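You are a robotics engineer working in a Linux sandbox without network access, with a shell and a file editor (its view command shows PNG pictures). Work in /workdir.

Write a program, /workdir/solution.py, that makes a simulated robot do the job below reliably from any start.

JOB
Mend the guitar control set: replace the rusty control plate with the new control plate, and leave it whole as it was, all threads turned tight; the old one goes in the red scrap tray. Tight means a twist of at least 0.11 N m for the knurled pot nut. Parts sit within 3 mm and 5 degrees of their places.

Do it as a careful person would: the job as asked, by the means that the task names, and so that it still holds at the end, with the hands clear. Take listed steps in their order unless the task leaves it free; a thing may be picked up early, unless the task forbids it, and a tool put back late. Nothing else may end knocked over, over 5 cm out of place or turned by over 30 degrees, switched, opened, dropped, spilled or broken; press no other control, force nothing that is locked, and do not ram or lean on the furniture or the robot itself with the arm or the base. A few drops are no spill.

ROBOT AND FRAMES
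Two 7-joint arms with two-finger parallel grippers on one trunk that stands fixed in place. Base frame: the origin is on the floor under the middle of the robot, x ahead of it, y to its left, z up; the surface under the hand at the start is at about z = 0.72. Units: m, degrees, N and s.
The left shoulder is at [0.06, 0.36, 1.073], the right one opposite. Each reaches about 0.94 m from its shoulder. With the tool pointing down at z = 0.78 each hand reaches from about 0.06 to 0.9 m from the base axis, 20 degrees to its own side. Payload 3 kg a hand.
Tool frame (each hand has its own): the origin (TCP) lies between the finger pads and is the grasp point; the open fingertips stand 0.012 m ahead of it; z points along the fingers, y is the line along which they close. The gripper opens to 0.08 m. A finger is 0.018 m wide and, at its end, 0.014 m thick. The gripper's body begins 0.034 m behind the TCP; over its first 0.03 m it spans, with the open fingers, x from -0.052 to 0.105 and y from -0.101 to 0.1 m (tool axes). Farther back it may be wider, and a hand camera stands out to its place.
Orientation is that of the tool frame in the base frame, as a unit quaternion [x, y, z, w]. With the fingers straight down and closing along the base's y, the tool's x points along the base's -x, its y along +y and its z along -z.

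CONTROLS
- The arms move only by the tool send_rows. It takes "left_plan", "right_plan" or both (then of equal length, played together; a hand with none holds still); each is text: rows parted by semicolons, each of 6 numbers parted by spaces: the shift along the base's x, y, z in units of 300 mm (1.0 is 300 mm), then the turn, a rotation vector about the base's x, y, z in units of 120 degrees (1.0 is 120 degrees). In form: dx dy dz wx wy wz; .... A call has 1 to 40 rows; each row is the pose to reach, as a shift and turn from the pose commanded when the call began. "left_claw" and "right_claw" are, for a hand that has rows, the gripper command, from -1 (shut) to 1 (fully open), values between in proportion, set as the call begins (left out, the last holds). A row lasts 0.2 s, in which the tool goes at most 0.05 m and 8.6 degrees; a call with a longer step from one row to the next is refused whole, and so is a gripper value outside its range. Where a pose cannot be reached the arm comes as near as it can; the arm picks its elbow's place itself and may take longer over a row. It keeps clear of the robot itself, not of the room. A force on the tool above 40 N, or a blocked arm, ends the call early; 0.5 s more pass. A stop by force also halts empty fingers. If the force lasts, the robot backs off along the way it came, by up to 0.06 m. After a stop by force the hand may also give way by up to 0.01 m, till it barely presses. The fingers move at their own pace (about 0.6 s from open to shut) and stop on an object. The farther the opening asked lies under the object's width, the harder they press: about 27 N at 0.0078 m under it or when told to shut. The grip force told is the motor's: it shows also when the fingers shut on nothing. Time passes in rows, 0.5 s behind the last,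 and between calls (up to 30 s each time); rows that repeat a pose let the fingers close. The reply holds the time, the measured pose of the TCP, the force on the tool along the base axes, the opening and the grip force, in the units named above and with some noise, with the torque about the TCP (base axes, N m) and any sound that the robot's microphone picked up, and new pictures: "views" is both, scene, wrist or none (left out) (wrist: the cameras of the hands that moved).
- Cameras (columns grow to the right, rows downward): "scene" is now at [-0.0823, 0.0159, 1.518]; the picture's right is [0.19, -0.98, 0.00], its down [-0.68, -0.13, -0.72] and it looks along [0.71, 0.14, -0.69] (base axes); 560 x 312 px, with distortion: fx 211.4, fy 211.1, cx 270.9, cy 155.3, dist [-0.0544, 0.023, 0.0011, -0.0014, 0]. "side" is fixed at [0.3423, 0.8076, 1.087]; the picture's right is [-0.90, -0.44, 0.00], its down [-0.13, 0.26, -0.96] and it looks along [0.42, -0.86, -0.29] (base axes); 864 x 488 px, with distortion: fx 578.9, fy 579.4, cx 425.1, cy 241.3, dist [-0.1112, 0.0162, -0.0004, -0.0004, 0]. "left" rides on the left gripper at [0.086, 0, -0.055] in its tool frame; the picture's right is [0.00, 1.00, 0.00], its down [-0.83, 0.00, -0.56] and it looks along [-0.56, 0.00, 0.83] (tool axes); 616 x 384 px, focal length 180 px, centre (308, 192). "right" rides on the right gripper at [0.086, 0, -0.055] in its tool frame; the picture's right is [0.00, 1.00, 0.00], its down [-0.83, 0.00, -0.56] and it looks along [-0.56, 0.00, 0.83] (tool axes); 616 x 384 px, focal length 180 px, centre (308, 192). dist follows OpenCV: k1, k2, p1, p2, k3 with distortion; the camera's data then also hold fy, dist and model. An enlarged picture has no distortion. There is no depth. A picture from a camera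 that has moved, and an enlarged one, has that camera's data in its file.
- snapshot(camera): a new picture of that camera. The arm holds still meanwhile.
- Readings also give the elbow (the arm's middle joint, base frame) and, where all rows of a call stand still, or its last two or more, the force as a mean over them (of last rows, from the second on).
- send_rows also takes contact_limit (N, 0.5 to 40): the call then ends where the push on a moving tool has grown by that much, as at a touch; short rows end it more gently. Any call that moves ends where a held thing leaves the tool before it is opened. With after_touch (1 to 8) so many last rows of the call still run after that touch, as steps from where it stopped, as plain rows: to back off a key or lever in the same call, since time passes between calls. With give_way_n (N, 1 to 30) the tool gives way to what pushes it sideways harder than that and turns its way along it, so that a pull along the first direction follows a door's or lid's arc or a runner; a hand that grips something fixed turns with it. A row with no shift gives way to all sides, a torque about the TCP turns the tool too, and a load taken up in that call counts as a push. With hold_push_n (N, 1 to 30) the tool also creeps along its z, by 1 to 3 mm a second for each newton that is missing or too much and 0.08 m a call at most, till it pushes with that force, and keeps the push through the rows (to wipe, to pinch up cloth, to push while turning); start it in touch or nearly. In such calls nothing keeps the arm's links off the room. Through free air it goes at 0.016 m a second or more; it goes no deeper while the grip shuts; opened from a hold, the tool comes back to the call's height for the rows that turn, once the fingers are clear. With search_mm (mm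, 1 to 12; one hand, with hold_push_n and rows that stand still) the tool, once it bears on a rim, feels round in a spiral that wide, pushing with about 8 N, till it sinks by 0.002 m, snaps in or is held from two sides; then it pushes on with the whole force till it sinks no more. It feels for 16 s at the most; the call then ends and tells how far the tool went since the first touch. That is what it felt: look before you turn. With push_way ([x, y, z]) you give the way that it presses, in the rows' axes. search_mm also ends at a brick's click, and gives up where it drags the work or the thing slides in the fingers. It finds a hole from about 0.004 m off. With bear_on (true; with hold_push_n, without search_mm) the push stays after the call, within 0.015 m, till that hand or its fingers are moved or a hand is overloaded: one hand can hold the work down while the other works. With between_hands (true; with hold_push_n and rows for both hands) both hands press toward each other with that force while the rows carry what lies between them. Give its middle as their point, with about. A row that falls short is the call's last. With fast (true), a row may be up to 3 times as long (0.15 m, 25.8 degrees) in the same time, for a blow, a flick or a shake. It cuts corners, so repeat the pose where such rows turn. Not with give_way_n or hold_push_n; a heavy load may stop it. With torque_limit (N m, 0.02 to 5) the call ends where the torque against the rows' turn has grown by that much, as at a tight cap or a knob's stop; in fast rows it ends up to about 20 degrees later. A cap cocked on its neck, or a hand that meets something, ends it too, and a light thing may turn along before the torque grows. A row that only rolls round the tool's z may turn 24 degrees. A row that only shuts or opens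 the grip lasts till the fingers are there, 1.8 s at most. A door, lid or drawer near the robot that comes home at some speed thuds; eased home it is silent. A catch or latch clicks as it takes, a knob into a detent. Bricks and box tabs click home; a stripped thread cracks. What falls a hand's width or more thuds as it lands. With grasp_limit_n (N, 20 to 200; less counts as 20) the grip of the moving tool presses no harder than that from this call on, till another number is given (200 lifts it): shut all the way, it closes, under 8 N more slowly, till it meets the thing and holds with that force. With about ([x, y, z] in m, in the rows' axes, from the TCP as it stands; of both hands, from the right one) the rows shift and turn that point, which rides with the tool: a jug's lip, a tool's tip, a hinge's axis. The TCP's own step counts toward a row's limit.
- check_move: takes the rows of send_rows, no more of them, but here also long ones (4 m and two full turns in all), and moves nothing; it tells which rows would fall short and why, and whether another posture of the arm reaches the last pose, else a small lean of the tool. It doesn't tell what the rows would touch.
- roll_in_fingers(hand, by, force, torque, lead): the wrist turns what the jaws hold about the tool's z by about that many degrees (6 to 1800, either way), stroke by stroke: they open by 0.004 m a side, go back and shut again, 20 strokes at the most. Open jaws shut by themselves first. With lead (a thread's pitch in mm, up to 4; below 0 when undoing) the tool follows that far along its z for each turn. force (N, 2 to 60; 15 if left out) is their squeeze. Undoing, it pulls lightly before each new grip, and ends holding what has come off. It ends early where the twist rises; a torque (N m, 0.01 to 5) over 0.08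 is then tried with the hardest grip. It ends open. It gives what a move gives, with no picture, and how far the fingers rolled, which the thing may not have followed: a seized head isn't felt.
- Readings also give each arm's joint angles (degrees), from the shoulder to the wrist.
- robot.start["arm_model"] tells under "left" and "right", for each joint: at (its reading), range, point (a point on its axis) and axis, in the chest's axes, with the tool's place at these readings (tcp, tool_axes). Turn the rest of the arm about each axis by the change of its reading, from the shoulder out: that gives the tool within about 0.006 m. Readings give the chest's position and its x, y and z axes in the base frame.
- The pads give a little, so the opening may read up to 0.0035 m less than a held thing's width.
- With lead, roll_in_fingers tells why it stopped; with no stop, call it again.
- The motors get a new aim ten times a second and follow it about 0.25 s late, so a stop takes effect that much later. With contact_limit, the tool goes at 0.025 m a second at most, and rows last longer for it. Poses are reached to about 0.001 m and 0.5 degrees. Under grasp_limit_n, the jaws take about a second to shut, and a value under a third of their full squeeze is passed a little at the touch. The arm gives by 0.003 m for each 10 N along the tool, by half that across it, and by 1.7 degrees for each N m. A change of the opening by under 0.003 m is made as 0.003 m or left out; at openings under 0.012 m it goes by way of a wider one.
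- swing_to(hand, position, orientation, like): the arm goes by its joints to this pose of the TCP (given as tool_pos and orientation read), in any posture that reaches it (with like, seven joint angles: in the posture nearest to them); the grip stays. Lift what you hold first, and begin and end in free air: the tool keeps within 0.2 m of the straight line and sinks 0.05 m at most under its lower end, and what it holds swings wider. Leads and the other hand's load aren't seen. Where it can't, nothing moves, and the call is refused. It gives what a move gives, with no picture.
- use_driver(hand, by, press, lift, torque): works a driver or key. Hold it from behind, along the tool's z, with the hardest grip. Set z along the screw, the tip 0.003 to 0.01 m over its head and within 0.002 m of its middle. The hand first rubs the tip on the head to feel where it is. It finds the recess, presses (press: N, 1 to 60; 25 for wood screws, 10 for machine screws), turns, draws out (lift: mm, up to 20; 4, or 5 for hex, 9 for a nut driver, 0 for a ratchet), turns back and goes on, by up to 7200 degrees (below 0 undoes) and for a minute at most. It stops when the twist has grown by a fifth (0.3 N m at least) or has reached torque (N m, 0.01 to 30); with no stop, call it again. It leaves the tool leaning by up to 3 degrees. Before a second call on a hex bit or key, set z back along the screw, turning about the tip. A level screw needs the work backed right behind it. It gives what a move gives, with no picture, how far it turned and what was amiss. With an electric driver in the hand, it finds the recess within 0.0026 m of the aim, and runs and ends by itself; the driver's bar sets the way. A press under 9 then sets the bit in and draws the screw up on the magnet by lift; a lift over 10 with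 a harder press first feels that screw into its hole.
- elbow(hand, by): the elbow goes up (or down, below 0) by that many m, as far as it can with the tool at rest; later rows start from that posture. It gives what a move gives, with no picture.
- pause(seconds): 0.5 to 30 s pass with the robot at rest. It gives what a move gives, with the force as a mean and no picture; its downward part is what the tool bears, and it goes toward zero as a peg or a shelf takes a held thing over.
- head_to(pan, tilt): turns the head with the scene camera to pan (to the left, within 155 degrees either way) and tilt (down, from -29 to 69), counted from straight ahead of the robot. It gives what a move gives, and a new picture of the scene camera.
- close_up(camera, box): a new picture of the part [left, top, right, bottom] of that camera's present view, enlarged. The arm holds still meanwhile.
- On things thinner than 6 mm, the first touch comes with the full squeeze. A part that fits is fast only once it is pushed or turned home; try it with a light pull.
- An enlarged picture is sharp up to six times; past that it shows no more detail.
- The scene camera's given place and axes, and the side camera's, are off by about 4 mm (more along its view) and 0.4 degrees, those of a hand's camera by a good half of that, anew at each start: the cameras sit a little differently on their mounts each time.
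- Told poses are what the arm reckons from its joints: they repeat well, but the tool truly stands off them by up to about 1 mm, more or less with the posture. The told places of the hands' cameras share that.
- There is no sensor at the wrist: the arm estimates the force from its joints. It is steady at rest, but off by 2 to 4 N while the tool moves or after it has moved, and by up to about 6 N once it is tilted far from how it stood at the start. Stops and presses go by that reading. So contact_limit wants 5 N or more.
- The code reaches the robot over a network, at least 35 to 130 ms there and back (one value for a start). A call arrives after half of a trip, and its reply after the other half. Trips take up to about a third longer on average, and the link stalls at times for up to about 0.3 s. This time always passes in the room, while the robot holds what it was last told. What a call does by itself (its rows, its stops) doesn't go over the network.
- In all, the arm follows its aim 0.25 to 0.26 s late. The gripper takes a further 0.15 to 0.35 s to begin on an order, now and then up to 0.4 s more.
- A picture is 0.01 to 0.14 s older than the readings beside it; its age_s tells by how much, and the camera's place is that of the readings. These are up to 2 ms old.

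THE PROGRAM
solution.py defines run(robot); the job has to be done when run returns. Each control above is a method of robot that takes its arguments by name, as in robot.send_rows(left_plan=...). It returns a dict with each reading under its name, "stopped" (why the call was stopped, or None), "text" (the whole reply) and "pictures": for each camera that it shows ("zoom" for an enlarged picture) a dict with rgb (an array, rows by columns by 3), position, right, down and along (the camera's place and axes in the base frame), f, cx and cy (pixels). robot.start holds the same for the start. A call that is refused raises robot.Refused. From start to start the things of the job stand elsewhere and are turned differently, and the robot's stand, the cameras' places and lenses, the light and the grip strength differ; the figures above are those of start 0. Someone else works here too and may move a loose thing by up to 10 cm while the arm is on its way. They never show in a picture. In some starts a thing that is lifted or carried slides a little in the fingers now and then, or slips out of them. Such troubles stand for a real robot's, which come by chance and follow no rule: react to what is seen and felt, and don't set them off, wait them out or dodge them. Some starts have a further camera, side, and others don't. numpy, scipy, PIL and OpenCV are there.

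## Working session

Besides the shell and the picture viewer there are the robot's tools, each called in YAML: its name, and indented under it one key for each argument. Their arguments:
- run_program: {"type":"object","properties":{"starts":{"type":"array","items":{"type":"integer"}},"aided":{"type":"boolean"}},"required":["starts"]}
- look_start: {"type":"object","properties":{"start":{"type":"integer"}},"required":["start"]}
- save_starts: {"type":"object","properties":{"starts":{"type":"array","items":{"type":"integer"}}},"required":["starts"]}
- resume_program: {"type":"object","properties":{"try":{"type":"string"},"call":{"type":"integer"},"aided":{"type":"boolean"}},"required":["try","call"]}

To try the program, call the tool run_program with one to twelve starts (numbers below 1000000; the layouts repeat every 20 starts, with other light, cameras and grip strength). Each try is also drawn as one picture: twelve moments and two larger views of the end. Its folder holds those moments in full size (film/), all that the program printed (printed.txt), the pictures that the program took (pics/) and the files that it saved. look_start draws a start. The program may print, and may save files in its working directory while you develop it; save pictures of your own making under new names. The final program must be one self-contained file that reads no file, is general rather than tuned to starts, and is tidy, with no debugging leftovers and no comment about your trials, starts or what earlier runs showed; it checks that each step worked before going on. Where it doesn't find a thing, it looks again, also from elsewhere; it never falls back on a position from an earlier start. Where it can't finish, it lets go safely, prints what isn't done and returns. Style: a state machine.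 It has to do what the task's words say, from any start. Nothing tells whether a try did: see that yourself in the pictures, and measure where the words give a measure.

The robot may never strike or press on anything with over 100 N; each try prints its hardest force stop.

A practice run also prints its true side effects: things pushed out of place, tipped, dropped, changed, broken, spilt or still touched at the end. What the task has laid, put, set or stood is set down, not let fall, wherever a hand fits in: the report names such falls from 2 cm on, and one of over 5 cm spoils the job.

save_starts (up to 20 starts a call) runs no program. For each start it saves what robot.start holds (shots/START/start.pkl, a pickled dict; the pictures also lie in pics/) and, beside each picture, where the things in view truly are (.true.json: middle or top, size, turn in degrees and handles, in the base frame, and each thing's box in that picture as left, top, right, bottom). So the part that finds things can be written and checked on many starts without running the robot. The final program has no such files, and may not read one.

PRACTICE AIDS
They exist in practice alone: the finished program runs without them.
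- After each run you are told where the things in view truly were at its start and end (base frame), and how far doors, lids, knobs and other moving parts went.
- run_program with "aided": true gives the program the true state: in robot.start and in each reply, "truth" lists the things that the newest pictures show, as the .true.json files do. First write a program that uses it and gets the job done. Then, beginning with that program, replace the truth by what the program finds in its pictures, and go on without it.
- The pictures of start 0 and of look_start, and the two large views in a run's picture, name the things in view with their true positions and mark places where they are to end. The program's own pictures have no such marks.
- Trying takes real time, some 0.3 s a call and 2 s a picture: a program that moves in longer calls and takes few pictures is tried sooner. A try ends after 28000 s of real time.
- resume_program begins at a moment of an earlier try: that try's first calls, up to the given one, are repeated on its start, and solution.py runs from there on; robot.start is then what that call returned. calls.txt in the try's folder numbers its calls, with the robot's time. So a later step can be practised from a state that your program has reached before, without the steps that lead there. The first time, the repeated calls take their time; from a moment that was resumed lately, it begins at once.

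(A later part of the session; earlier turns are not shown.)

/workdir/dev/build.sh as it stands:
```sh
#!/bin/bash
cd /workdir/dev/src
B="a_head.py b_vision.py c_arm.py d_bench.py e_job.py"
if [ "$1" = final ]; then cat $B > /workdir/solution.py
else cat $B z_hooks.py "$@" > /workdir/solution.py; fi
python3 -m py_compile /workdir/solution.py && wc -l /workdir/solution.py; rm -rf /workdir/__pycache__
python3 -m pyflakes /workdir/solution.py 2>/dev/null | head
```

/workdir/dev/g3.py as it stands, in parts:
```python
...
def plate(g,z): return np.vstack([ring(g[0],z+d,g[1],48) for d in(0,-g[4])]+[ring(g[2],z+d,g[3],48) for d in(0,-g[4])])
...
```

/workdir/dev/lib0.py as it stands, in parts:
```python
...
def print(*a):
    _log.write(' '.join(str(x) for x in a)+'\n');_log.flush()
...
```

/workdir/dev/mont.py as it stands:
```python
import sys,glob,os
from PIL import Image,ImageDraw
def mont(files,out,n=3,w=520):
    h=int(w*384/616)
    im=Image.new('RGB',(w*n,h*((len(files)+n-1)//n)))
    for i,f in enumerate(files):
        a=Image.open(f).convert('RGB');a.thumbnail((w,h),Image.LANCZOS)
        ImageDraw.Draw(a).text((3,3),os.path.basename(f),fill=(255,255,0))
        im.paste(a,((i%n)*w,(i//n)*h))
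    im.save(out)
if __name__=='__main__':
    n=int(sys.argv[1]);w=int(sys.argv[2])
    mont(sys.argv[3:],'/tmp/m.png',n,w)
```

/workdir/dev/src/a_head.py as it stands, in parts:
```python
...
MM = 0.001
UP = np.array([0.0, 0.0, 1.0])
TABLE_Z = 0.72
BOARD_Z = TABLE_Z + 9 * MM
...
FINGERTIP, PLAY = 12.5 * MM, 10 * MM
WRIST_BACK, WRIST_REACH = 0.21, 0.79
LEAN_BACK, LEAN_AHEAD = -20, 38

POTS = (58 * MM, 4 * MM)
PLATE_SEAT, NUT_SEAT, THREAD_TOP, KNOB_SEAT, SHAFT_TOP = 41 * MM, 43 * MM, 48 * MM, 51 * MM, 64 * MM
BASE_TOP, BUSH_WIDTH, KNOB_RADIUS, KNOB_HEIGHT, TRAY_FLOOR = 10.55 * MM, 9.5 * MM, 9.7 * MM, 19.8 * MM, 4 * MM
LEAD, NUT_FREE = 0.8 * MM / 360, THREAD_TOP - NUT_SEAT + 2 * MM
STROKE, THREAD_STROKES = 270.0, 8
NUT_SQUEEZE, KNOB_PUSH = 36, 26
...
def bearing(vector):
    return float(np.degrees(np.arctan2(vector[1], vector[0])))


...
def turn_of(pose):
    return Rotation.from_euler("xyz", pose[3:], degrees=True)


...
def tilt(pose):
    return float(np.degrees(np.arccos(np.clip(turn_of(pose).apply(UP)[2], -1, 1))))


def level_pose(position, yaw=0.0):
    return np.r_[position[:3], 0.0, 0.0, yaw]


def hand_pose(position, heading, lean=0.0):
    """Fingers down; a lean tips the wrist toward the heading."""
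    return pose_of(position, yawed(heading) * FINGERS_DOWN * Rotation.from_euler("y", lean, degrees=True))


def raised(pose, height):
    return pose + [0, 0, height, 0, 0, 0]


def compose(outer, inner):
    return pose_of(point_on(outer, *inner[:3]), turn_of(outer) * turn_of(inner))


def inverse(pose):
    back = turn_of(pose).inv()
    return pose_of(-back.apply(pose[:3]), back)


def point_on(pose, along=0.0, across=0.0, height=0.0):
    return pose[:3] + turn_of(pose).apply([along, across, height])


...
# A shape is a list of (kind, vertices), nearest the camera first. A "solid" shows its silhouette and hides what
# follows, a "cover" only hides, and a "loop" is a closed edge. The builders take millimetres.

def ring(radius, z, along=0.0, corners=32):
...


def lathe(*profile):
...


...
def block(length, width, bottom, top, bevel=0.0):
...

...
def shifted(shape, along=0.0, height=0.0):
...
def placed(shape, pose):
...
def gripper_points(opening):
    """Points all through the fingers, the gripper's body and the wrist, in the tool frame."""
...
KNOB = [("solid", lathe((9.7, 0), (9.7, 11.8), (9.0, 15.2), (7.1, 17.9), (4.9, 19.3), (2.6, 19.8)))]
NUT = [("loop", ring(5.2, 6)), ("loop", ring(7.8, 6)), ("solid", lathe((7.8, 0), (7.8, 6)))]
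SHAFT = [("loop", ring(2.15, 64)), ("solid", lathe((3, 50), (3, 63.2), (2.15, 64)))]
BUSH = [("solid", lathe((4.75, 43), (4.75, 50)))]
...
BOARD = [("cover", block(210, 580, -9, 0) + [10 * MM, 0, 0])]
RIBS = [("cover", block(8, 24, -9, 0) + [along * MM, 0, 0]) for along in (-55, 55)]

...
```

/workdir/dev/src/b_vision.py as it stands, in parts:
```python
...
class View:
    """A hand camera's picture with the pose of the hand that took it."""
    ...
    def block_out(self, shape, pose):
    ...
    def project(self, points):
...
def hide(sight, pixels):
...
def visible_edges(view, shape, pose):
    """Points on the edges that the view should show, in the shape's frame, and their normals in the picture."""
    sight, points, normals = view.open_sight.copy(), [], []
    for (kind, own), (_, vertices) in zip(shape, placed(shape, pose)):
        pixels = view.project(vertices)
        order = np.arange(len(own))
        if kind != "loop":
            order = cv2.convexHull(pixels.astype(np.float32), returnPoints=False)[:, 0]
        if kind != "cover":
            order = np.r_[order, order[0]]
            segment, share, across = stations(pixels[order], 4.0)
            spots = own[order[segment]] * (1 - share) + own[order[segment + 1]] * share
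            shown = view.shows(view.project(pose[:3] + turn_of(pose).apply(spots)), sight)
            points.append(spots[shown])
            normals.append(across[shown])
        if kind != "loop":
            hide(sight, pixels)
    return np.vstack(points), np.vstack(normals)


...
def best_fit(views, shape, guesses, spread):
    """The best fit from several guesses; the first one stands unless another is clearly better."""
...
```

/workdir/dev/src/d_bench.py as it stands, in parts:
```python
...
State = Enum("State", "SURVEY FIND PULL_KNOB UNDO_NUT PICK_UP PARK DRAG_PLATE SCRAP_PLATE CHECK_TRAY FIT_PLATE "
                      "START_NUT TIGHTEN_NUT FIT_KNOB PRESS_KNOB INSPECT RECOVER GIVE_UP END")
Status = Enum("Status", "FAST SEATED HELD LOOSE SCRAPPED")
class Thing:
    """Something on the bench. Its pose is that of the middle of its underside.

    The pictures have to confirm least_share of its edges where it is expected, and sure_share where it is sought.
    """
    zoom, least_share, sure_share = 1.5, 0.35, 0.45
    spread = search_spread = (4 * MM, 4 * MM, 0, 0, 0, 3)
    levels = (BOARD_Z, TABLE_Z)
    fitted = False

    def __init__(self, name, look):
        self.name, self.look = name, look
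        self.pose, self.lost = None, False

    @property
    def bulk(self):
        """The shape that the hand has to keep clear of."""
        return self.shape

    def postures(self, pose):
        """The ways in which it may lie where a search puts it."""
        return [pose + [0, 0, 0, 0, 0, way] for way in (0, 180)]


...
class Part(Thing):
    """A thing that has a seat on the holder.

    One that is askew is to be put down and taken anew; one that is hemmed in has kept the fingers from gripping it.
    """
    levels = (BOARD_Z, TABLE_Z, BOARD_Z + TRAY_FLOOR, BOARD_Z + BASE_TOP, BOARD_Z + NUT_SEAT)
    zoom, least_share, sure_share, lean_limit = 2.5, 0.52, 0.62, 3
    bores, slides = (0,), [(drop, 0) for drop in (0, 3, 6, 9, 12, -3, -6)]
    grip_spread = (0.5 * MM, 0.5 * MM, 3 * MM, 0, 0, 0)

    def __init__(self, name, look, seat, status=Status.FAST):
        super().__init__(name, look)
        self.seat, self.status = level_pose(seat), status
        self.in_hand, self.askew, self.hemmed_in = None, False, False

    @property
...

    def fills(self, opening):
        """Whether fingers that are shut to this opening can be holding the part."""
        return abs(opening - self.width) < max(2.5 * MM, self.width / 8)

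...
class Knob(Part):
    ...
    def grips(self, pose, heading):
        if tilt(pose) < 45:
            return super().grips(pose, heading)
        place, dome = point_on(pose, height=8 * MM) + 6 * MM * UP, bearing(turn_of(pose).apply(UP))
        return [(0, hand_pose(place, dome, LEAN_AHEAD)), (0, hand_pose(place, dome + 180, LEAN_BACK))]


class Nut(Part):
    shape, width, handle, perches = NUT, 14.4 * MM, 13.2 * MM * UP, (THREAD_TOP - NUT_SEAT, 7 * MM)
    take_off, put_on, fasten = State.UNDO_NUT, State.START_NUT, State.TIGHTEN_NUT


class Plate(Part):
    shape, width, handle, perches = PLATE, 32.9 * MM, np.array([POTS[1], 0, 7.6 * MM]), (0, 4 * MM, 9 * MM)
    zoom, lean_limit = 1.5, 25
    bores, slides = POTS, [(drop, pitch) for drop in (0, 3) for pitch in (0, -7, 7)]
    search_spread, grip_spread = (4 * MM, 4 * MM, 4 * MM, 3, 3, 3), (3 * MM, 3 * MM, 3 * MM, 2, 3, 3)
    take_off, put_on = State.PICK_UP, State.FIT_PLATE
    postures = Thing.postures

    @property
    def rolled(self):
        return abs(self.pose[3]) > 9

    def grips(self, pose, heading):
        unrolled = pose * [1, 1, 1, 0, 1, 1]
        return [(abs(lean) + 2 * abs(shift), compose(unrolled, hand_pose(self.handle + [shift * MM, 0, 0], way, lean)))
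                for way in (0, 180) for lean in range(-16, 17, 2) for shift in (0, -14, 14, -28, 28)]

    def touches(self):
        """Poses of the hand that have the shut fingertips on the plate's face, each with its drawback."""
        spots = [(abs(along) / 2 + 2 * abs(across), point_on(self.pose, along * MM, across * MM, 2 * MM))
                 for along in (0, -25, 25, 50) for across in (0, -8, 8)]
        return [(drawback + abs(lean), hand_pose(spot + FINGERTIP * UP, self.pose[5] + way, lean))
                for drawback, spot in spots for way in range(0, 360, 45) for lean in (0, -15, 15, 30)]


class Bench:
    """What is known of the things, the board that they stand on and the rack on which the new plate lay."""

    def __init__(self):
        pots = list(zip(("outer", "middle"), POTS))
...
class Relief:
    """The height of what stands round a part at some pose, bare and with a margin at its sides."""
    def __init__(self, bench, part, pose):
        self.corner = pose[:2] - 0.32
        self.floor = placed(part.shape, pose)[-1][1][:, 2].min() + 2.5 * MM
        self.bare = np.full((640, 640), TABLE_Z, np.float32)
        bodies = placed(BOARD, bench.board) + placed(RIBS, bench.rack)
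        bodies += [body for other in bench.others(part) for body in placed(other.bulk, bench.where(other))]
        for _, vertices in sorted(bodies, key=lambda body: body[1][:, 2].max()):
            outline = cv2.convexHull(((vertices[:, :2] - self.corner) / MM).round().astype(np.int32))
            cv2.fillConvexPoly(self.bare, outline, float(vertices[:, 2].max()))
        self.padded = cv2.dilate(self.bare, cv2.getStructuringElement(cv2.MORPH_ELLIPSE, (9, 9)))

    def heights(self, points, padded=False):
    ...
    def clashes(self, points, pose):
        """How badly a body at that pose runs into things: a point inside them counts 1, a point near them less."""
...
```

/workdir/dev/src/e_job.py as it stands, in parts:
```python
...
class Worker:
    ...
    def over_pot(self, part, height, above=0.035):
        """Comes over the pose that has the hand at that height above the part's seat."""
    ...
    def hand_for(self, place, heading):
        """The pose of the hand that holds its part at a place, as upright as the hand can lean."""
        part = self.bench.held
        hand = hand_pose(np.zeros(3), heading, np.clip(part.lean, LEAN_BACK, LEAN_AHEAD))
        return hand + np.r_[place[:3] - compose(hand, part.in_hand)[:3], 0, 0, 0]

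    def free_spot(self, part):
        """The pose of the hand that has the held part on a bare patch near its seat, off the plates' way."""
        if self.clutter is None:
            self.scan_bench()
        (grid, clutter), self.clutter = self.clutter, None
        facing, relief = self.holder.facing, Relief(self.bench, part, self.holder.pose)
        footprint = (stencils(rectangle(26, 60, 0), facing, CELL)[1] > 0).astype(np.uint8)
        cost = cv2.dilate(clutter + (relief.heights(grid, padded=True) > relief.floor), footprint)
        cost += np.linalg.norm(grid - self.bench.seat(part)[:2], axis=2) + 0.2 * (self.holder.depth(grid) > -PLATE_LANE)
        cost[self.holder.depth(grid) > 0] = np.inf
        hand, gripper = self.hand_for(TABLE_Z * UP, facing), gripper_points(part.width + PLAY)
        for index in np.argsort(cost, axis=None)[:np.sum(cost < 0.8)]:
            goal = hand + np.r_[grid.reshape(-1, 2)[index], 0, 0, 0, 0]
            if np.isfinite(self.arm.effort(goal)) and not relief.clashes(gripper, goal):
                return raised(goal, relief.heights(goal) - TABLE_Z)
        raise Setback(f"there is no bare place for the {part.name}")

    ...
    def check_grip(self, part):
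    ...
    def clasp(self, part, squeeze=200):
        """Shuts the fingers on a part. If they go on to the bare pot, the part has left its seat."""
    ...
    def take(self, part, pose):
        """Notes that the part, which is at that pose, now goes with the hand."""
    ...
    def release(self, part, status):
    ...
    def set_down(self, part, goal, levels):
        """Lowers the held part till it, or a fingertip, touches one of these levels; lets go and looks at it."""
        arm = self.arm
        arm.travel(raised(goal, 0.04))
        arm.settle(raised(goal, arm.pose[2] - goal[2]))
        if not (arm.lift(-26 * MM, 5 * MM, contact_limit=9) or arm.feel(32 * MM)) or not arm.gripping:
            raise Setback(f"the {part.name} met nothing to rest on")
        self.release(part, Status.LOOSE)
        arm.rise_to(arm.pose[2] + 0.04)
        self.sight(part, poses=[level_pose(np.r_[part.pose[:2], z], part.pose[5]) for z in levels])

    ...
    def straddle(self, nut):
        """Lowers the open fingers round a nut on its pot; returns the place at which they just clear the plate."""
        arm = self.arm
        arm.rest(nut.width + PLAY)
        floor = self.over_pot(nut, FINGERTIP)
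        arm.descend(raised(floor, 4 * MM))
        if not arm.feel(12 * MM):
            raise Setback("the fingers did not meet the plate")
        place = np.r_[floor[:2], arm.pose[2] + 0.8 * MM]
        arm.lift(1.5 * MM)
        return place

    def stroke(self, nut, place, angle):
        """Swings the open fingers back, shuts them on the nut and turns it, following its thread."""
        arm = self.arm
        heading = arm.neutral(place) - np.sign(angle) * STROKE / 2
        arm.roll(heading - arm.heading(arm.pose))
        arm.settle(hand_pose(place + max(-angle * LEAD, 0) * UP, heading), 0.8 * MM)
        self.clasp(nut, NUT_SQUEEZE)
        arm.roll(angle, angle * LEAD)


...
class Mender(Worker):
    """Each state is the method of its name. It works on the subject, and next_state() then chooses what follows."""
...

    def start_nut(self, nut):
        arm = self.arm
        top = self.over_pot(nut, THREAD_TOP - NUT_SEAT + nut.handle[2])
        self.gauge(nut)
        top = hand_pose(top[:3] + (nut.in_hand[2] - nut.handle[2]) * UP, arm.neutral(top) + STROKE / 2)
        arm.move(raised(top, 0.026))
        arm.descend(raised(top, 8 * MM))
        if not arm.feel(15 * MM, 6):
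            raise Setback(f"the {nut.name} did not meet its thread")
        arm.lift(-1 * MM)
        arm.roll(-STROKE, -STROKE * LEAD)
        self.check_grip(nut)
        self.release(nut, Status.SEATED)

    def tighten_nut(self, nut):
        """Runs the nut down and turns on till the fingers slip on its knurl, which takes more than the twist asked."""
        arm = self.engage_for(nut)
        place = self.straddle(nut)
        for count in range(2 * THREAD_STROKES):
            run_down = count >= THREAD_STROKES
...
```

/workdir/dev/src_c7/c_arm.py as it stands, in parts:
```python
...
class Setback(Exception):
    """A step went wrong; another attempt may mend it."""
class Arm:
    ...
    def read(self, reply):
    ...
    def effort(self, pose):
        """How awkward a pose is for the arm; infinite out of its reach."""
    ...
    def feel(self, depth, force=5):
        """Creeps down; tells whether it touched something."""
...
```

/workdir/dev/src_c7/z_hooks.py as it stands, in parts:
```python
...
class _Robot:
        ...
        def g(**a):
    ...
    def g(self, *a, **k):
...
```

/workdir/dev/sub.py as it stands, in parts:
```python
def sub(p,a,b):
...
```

View /tmp/m.png

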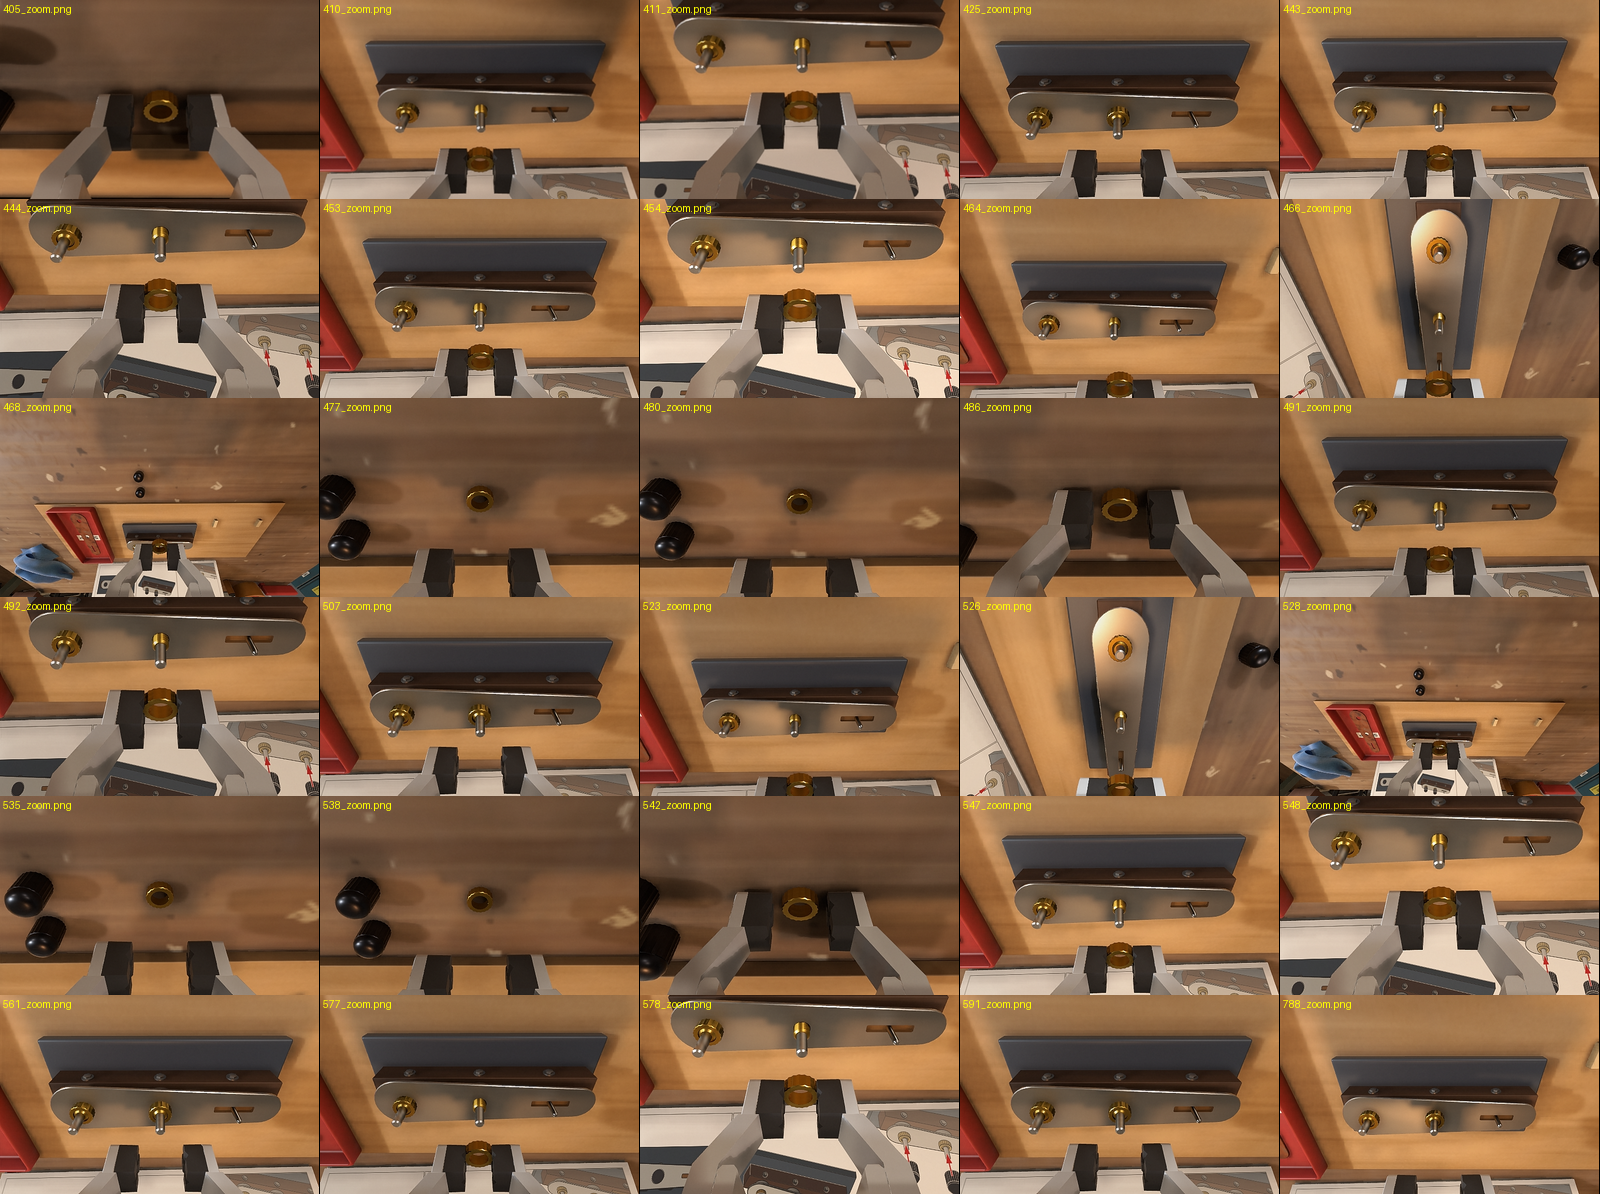

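```bash
cd /workdir/runs/039_start209/pics; ls *_zoom.png | sort -n | head -56 | tr '\n' ' '; python3 /workdir/dev/mont.py 5 320 $(ls *_zoom.png | sort -n | sed -n '21,35p;50,59p'); awk '{print $1,$2,$4}' ../calls.txt | awk '{d=$2-p; p=$2; printf "%s%s:%.1f ", ($3=="close_up"?"C":""), $1, d}' | fold -w 220 | sed -n '3,8p'
```

```text
001_zoom.png 002_zoom.png 008_zoom.png 010_zoom.png 013_zoom.png 015_zoom.png 018_zoom.png 020_zoom.png 024_zoom.png 027_zoom.png 029_zoom.png 032_zoom.png 034_zoom.png 037_zoom.png 039_zoom.png 043_zoom.png 060_zoom.png 064_zoom.png 067_zoom.png 081_zoom.png 085_zoom.png 089_zoom.png 161_zoom.png 164_zoom.png 168_zoom.png 231_zoom.png 233_zoom.png 235_zoom.png 238_zoom.png 247_zoom.png 249_zoom.png 255_zoom.png 257_zoom.png 261_zoom.png 263_zoom.png 265_zoom.png 268_zoom.png 270_zoom.png 272_zoom.png 276_zoom.png 281_zoom.png 284_zoom.png 287_zoom.png 289_zoom.png 291_zoom.png 298_zoom.png 301_zoom.png 307_zoom.png 313_zoom.png 318_zoom.png 319_zoom.png 332_zoom.png 392_zoom.png 393_zoom.png 400_zoom.png 405_zoom.png 1.0 63:1.6 C64:0.1 65:1.6 66:1.5 C67:0.0 68:1.0 69:1.8 70:1.3 C71:0.1 72:2.5 73:1.7 74:0.8 75:1.2 76:1.2 77:3.0 78:1.0 79:3.1 80:1.2 81:1.2 82:3.0 83:1.0 84:3.1 85:1.2 86:1.2 87:1.2 88:3.0 89:1.2 90:3.1 91:1.2 92:1.2 93:
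1.2 94:3.0 95:1.0 96:3.0 97:1.1 98:3.0 99:1.4 100:3.0 101:1.2 102:3.0 103:1.0 104:3.1 105:1.2 106:1.2 107:3.0 108:0.8 109:0.8 110:1.1 111:3.0 112:1.2 113:1.2 114:3.0 115:0.8 116:0.7 117:1.2 118:3.0 119:1.2 120:3.0 121:0.
8 122:1.8 123:1.2 124:5.2 125:2.4 126:3.2 127:1.8 128:3.4 129:1.0 130:1.6 C131:0.1 132:1.7 133:1.8 C134:0.1 135:0.8 136:1.8 137:1.2 C138:0.1 139:2.5 140:2.1 141:0.8 142:1.4 143:1.2 144:1.2 145:3.0 146:1.0 147:3.0 148:1.2
 149:1.2 150:1.2 151:2.9 152:1.0 153:3.0 154:1.2 155:1.2 156:3.1 157:1.0 158:3.0 159:1.2 160:2.9 161:1.6 162:3.0 163:1.2 164:1.2 165:1.2 166:3.0 167:1.0 168:3.0 169:1.2 170:1.2 171:1.1 172:3.8 173:1.9 174:3.0 175:1.2 176
:1.2 177:1.2 178:3.0 179:0.8 180:0.8 181:1.1 182:3.0 183:1.2 184:1.2 185:1.2 186:3.0 187:0.8 188:1.7 189:1.2 190:4.5 191:0.8 192:1.1 193:2.8 C194:0.1 195:1.6 C196:0.1 197:3.4 C198:0.1 199:1.7 200:1.8 C201:0.1 202:2.9 203
:3.6 204:1.0 205:1.7 206:2.4 207:1.1 208:3.4 C209:0.1 210:5.1 C211:0.1 212:1.9 213:3.1 214:1.0 215:1.6 C216:0.1 217:1.7 C218:0.0 219:1.9 220:2.5 221:3.8 C222:0.1 223:2.5 C224:0.1 225:2.8 C226:0.1 227:2.8 C228:0.1 229:2.8
```

View /tmp/m.png

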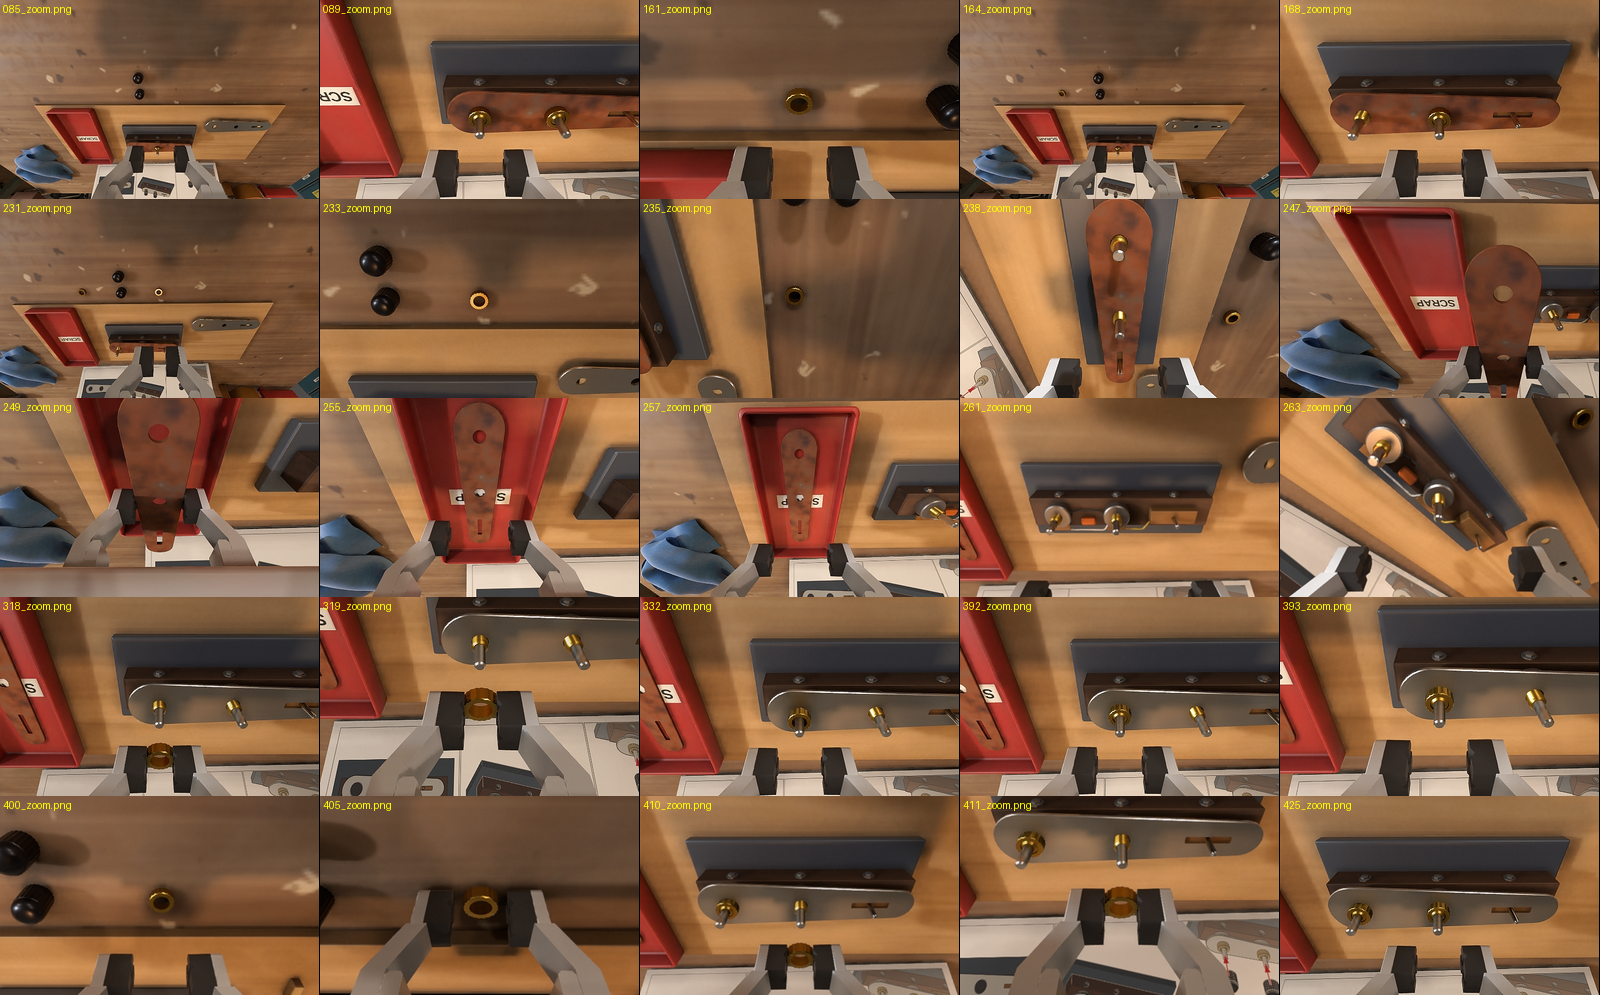

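```bash
cd /workdir/dev; cp -r src src_c8; cat src/x6.py; cat > /tmp/ed.py <<'EOF'
from sub import sub
# shapes
sub('a_head.py', '''# follows, a "cover" only hides, and a "loop" is a closed edge. The builders take millimetres.''',
 '''# follows, a "cover" only hides, a "loop" is a closed edge, and a "face" is a loop that shows only from the side on
# which it runs anticlockwise. The builders take millimetres.''')
sub('a_head.py', '''NUT = [("loop", ring(5.2, 6)), ("loop", ring(7.8, 6)), ("solid", lathe((7.8, 0), (7.8, 6)))]
''', '''NUT_FACES = [("face", ring(radius, z)[::way]) for radius in (5.2, 7.8) for z, way in ((6, 1), (0, -1))]
NUT = NUT_FACES + [("solid", lathe((7.8, 0), (7.8, 6)))]
''')
sub('a_head.py', '''LEAN_BACK, LEAN_AHEAD = -20, 38
''', '')
sub('a_head.py', '''LEAD, NUT_FREE = 0.8 * MM / 360, THREAD_TOP - NUT_SEAT + 2 * MM
''', '''LEAD, NUT_HEIGHT, NUT_FREE = 0.8 * MM / 360, 6 * MM, THREAD_TOP - NUT_SEAT + 2 * MM
''')
sub('a_head.py', '''RIBS = [''', '''UNSURVEYED = [("cover", block(120, 640, 0, 300) + [260 * MM, 0, 0])]
RIBS = [''')
sub('b_vision.py', '''        pixels = view.project(vertices)
        order = np.arange(len(own))
        if kind != "loop":
            order = cv2.convexHull(pixels.astype(np.float32), returnPoints=False)[:, 0]
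        if kind != "cover":
''', '''        pixels, order, opaque = view.project(vertices), np.arange(len(own)), kind in ("solid", "cover")
        if kind == "face" and cv2.contourArea(pixels.astype(np.float32), oriented=True) > 0:
            continue
        if opaque:
            order = cv2.convexHull(pixels.astype(np.float32), returnPoints=False)[:, 0]
        if kind != "cover":
''')
sub('b_vision.py', '''        if kind != "loop":
            hide(sight, pixels)''', '''        if opaque:
            hide(sight, pixels)''')
# things
sub('d_bench.py', '''    zoom, least_share, sure_share, lean_limit = 2.5, 0.52, 0.62, 3
''', '''    zoom, least_share, sure_share = 2.5, 0.52, 0.62
    lean_limit, lean_range = 3, (-20, 38)
''')
sub('d_bench.py', '''    def fills(self, opening):''', '''    @property
    def righting_lean(self):
        """The lean that brings the held part as near upright as the hand can; none if it is quite overturned."""
        return float(np.clip(self.lean, *self.lean_range)) if abs(self.lean) < 160 else 0.0

    def fills(self, opening):''')
sub('d_bench.py', '''    def postures(self, pose):
        return [pose]

''', '''    def at_rest(self, z):
        """The pose in which it comes to rest on that level after it was let go."""
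        return level_pose(np.r_[self.pose[:2], z], self.pose[5])

''')
sub('d_bench.py', '''        return [(0, hand_pose(place, dome, LEAN_AHEAD)), (0, hand_pose(place, dome + 180, LEAN_BACK))]
''', '''        return [(0, hand_pose(place, dome + way, lean)) for way, lean in zip((180, 0), self.lean_range)]
''')
sub('d_bench.py', '''class Nut(Part):
    shape, width, handle, perches = NUT, 14.4 * MM, 13.2 * MM * UP, (THREAD_TOP - NUT_SEAT, 7 * MM)
    take_off, put_on, fasten = State.UNDO_NUT, State.START_NUT, State.TIGHTEN_NUT
''', '''class Nut(Part):
    """A nut takes its thread only with its top up. An overturned one is stood on edge and then laid over."""
    shape, width, handle, perches = NUT, 14.4 * MM, 13.2 * MM * UP, (THREAD_TOP - NUT_SEAT, 7 * MM)
    search_spread = spread = Knob.spread
    lean_range = (-30, 50)
    take_off, put_on, fasten = State.UNDO_NUT, State.START_NUT, State.TIGHTEN_NUT

    def posture(self, place, roll, yaw=0.0):
        """The pose in which it rests on a place, rolled by 0, 90 or 180 degrees."""
        middle = place[:3] + (self.width if roll == 90 else NUT_HEIGHT) / 2 * UP
        return compose(np.r_[middle, roll, 0, yaw], level_pose(-NUT_HEIGHT / 2 * UP))

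    def postures(self, pose):
        return [pose] + [self.posture(pose, 90, yaw) for yaw in range(0, 180, 30)]

    def at_rest(self, z):
        middle, top = point_on(self.pose, height=NUT_HEIGHT / 2), bearing(turn_of(self.pose).apply(UP))
        roll = 90 if abs(tilt(self.pose) - 90) < 22 else 180 * (tilt(self.pose) > 90)
        return self.posture(np.r_[middle[:2], z], roll, top + 90)

    def grips(self, pose, heading):
        middle, top = point_on(pose, height=NUT_HEIGHT / 2), bearing(turn_of(pose).apply(UP))
        back, ahead = self.lean_range

        def hand(way, lean, across):
            return compose(hand_pose(middle, way, lean), level_pose([across * MM, 0, -11.3 * MM]))

        if tilt(pose) < 45:
            return super().grips(pose, heading)
        if tilt(pose) > 135:
            return [(abs(turn) / 10, hand(heading + turn, ahead, 6.5)) for turn in range(-165, 181, 15)]
        return [(abs(lean - best) + 4 * abs(shift), hand(top + way, lean, 1.5 + shift))
                for way, best in ((0, ahead), (180, back)) for lean in (back, 0, 25, ahead) for shift in (0, -5, 5)]
''')
sub('d_bench.py', '''    postures = Thing.postures

''', '''
''')
sub('d_bench.py', '''bodies = placed(BOARD, bench.board) +''', '''bodies = placed(BOARD + UNSURVEYED, bench.board) +''')
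# job
sub('e_job.py', '''hand_pose(np.zeros(3), heading, np.clip(part.lean, LEAN_BACK, LEAN_AHEAD))''', '''hand_pose(np.zeros(3), heading, part.righting_lean)''')
sub('e_job.py', '''        """The pose of the hand that has the held part on a bare patch near its seat, off the plates' way."""
''', '''        """The pose of the hand that has the held part on a bare patch near its seat, off the plates' way.

        A part that won't yet stand upright needs room for the hand to lean both ways.
        """
''')
sub('e_job.py', '''        facing, relief = self.holder.facing, Relief(self.bench, part, self.holder.pose)
''', '''        facing, relief = self.holder.facing, Relief(self.bench, part, raised(self.holder.pose, TABLE_Z - BOARD_Z))
''')
sub('e_job.py', '''(relief.heights(grid, padded=True) > relief.floor), footprint)''', '''(relief.heights(grid, padded=True) > BOARD_Z + MM), footprint)''')
sub('e_job.py', '''        hand, gripper = self.hand_for(TABLE_Z * UP, facing), gripper_points(part.width + PLAY)
        for index in np.argsort(cost, axis=None)[:np.sum(cost < 0.8)]:
            goal = hand + np.r_[grid.reshape(-1, 2)[index], 0, 0, 0, 0]
            if np.isfinite(self.arm.effort(goal)) and not relief.clashes(gripper, goal):
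                return raised(goal, relief.heights(goal) - TABLE_Z)
''', '''        hands, gripper = [self.hand_for(np.zeros(3), facing)], gripper_points(part.width + PLAY)
        if abs(part.lean - part.righting_lean) > 60:
            hands += [hand_pose(FINGERTIP * UP, facing, lean) for lean in part.lean_range]
        for spot in grid.reshape(-1, 2)[np.argsort(cost, axis=None)[:np.sum(cost < 0.8)]]:
            goals = hands + np.r_[spot, relief.heights(spot), 0, 0, 0]
            if all(np.isfinite(self.arm.effort(goal)) and not relief.clashes(gripper, goal) for goal in goals):
                return goals[0]
''')
sub('e_job.py', '''poses=[level_pose(np.r_[part.pose[:2], z], part.pose[5]) for z in levels])''', '''poses=[part.at_rest(z) for z in levels])''')
sub('e_job.py', '''    def stroke(self, nut, place, angle):''', '''    def nut_gap(self, nut):
        """Measures how far a nut on its pot is above the plate."""
        self.over_pot(nut, FINGERTIP)
        seat = self.bench.seat(nut)
        view = self.view(seat, nut.zoom)
        view.block_out(shifted(SHAFT, nut.seat[0]), self.holder.pose)
        guesses = [raised(seat, height * MM) for height in (0, 2, 4, 6)]
        return best_fit([view], nut.shape, guesses, (0, 0, 1 * MM, 0, 0, 0))[0][2] - seat[2]

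    def stroke(self, nut, place, angle):''')
sub('e_job.py', '''        self.over_pot(nut, FINGERTIP)
        seat = self.bench.seat(nut)
        view = self.view(seat, nut.zoom)
        view.block_out(shifted(SHAFT, nut.seat[0]), self.holder.pose)
        guesses = [raised(seat, height * MM) for height in (0, 2, 4)]
        pose, _ = best_fit([view], nut.shape, guesses, (0, 0, 1 * MM, 0, 0, 0))
        if pose[2] - seat[2] > 1.8 * MM:
''', '''        if self.nut_gap(nut) > 1.8 * MM:
''')
sub('e_job.py', '''    def start_nut(self, nut):
''', '''    def start_nut(self, nut):
        """Gives the nut its first turn. One that then lies on the plate has fallen past the thread."""
''')
sub('e_job.py', '''        if not arm.feel(15 * MM, 6):''', '''        if not arm.feel(18 * MM, 6):''')
sub('e_job.py', '''        self.check_grip(nut)
        self.release(nut, Status.SEATED)
''', '''        self.check_grip(nut)
        self.release(nut, Status.SEATED)
        if self.nut_gap(nut) < 2 * MM:
            self.straddle(nut)
            self.clasp(nut)
            self.take(nut, nut.posture(self.bench.seat(nut), 180))
            raise Setback(f"the {nut.name} is upside down")
''')
EOF
PYTHONPATH=. python3 /tmp/ed.py; ./build.sh; grep -n "LEAN_" src/[a-e]_*.py; cd /workdir; python3 - <<'EOF'
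import sys; sys.path.insert(0,'/workdir/dev')
src=''.join(open('/workdir/dev/src/'+f).read() for f in 'a_head.py b_vision.py c_arm.py d_bench.py e_job.py'.split())
exec(src)
np.set_printoptions(precision=1,suppress=True)
pic=dict(rgb=np.zeros((384,616,3)),f=450,cx=308,cy=192)
v=View(pic,hand_pose([.5,0,.80],0),.05,np.zeros(6))
n=Bench().nuts[0]
for roll,yaw in((0,0),(180,0),(90,90),(90,-90)):
    p=n.posture(np.array([.48,0,.72]),roll,yaw)
    print(roll,yaw,p[:3]*1000,p[3:],[cv2.contourArea(v.project(x).astype(np.float32),True)>0 for k,x in placed(NUT,p)[:4]], len(visible_edges(v,NUT,p)[0]))
    for d,h in sorted(n.grips(p,0),key=lambda g:g[0])[:3]:
        n.in_hand=compose(inverse(h),p)
        hh=hand_pose([.48,0,.74],0,n.righting_lean); n.pose=compose(hh,n.in_hand)
        pts=placed(NUT,n.pose)[-1][1][:,2].min(); a=np.radians(n.righting_lean); tip=.74-.009*abs(np.sin(a))-.0125*np.cos(a)
        print('   ',d,h[:3]*1000,'lean',round(n.lean),n.righting_lean,'tilt',round(tilt(n.pose)),'nut above tip',round((pts-tip)*1000,1),n.at_rest(.72)[3:])
EOF
```

```text
def run(robot):
    job = Mender(_Robot(robot)); _T['job'] = job
    for a in job.arms: a.withdraw()
    arm = job.arms[1]; arm.rest(0.024)
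    for h, Ls in ((180, (38, 48, 55, 62, 70, 78)), (0, (-20, -26, -32, -40, 45, 55, 62))):
        out = []
        for L in Ls:
            try:
                p = hand_pose([0.50, -0.02, 0.80], h, L)
                arm.travel(p); arm.lift(-0.09, 4 * MM, contact_limit=6)
                out.append(f"{L}:{(arm.pose[2] - .72) * 1000 - 12.5 * np.cos(np.radians(L)) - 9 * abs(np.sin(np.radians(L))):.1f}")
                arm.rise_to(.83)
            except Exception as e: out.append(f'{L}:{e}')
        _print(h, out)
1599 /workdir/solution.py
0 0 [480.   0. 720.] [0. 0. 0.] [False, True, False, True] 100
    0.0 [480.    0.  733.2] lean 0 -8.592990582998206e-31 tilt 0 nut above tip -0.7 [0. 0. 0.]
    1.5 [480.    0.  733.2] lean 0 8.40156300483067e-15 tilt 0 nut above tip -0.7 [   0.    0. -165.]
    1.5 [480.    0.  733.2] lean 0 8.40156300483067e-15 tilt 0 nut above tip -0.7 [  0.   0. -15.]
180 0 [480.   0. 726.] [180.   0.   0.] [True, False, True, False] 100
    0.0 [484.5  -0.  735.2] lean -130 -30.0 tilt 100 nut above tip 0.6 [90.  0. 90.]
    1.5 [484.3  -1.2 735.2] lean -130 -30.0 tilt 100 nut above tip 0.6 [90.  0. 90.]
    1.5 [484.3   1.2 735.2] lean -130 -30.0 tilt 100 nut above tip 0.6 [90.  0. 90.]
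90 90 [477.    0.  727.2] [90.  0. 90.] [True, False, True, False] 87
    0 [487.7  -0.  735.6] lean -40 -30.0 tilt 10 nut above tip 2.0 [ 0.  0. 90.]
    0 [486.9  -0.  736.2] lean 60 50.0 tilt 10 nut above tip 2.2 [  0.   0. -90.]
    20 [490.9  -0.  731.8] lean -40 -30.0 tilt 10 nut above tip -0.5 [ 0.  0. 90.]
90 -90 [483.    0.  727.2] [ 90.   0. -90.] [False, True, False, True] 87
    0 [472.3  -0.  735.6] lean -40 -30.0 tilt 10 nut above tip 2.0 [ 0.  0. 90.]
    0 [473.1  -0.  736.2] lean 60 50.0 tilt 10 nut above tip 2.2 [  0.   0. -90.]
    20 [469.1  -0.  731.8] lean -40 -30.0 tilt 10 nut above tip -0.5 [ 0.  0. 90.]
```

```bash
cd /workdir/dev; cat /workdir/runs/038*/printed.txt | cut -c1-250; cat > src/x8.py <<'EOF'

_park0 = Mender.park; _FLIPPED = set()
def _park8(self, part):
    _park0(self, part)
    if isinstance(part, Nut) and part.name not in _FLIPPED:
        _FLIPPED.add(part.name); part.pose = part.posture(part.pose, 180)
Mender.park = _park8
EOF
./build.sh x8.py
```

```text
180 ['38:-0.1', '48:-0.2', '55:2.3', '62:11.0', '70:20.8', '78:30.2']
0 ['-20:-0.2', '-26:-0.2', '-32:-0.2', '-40:8.0', '45:-0.1', '55:2.2', '62:11.1']
1606 /workdir/solution.py
```

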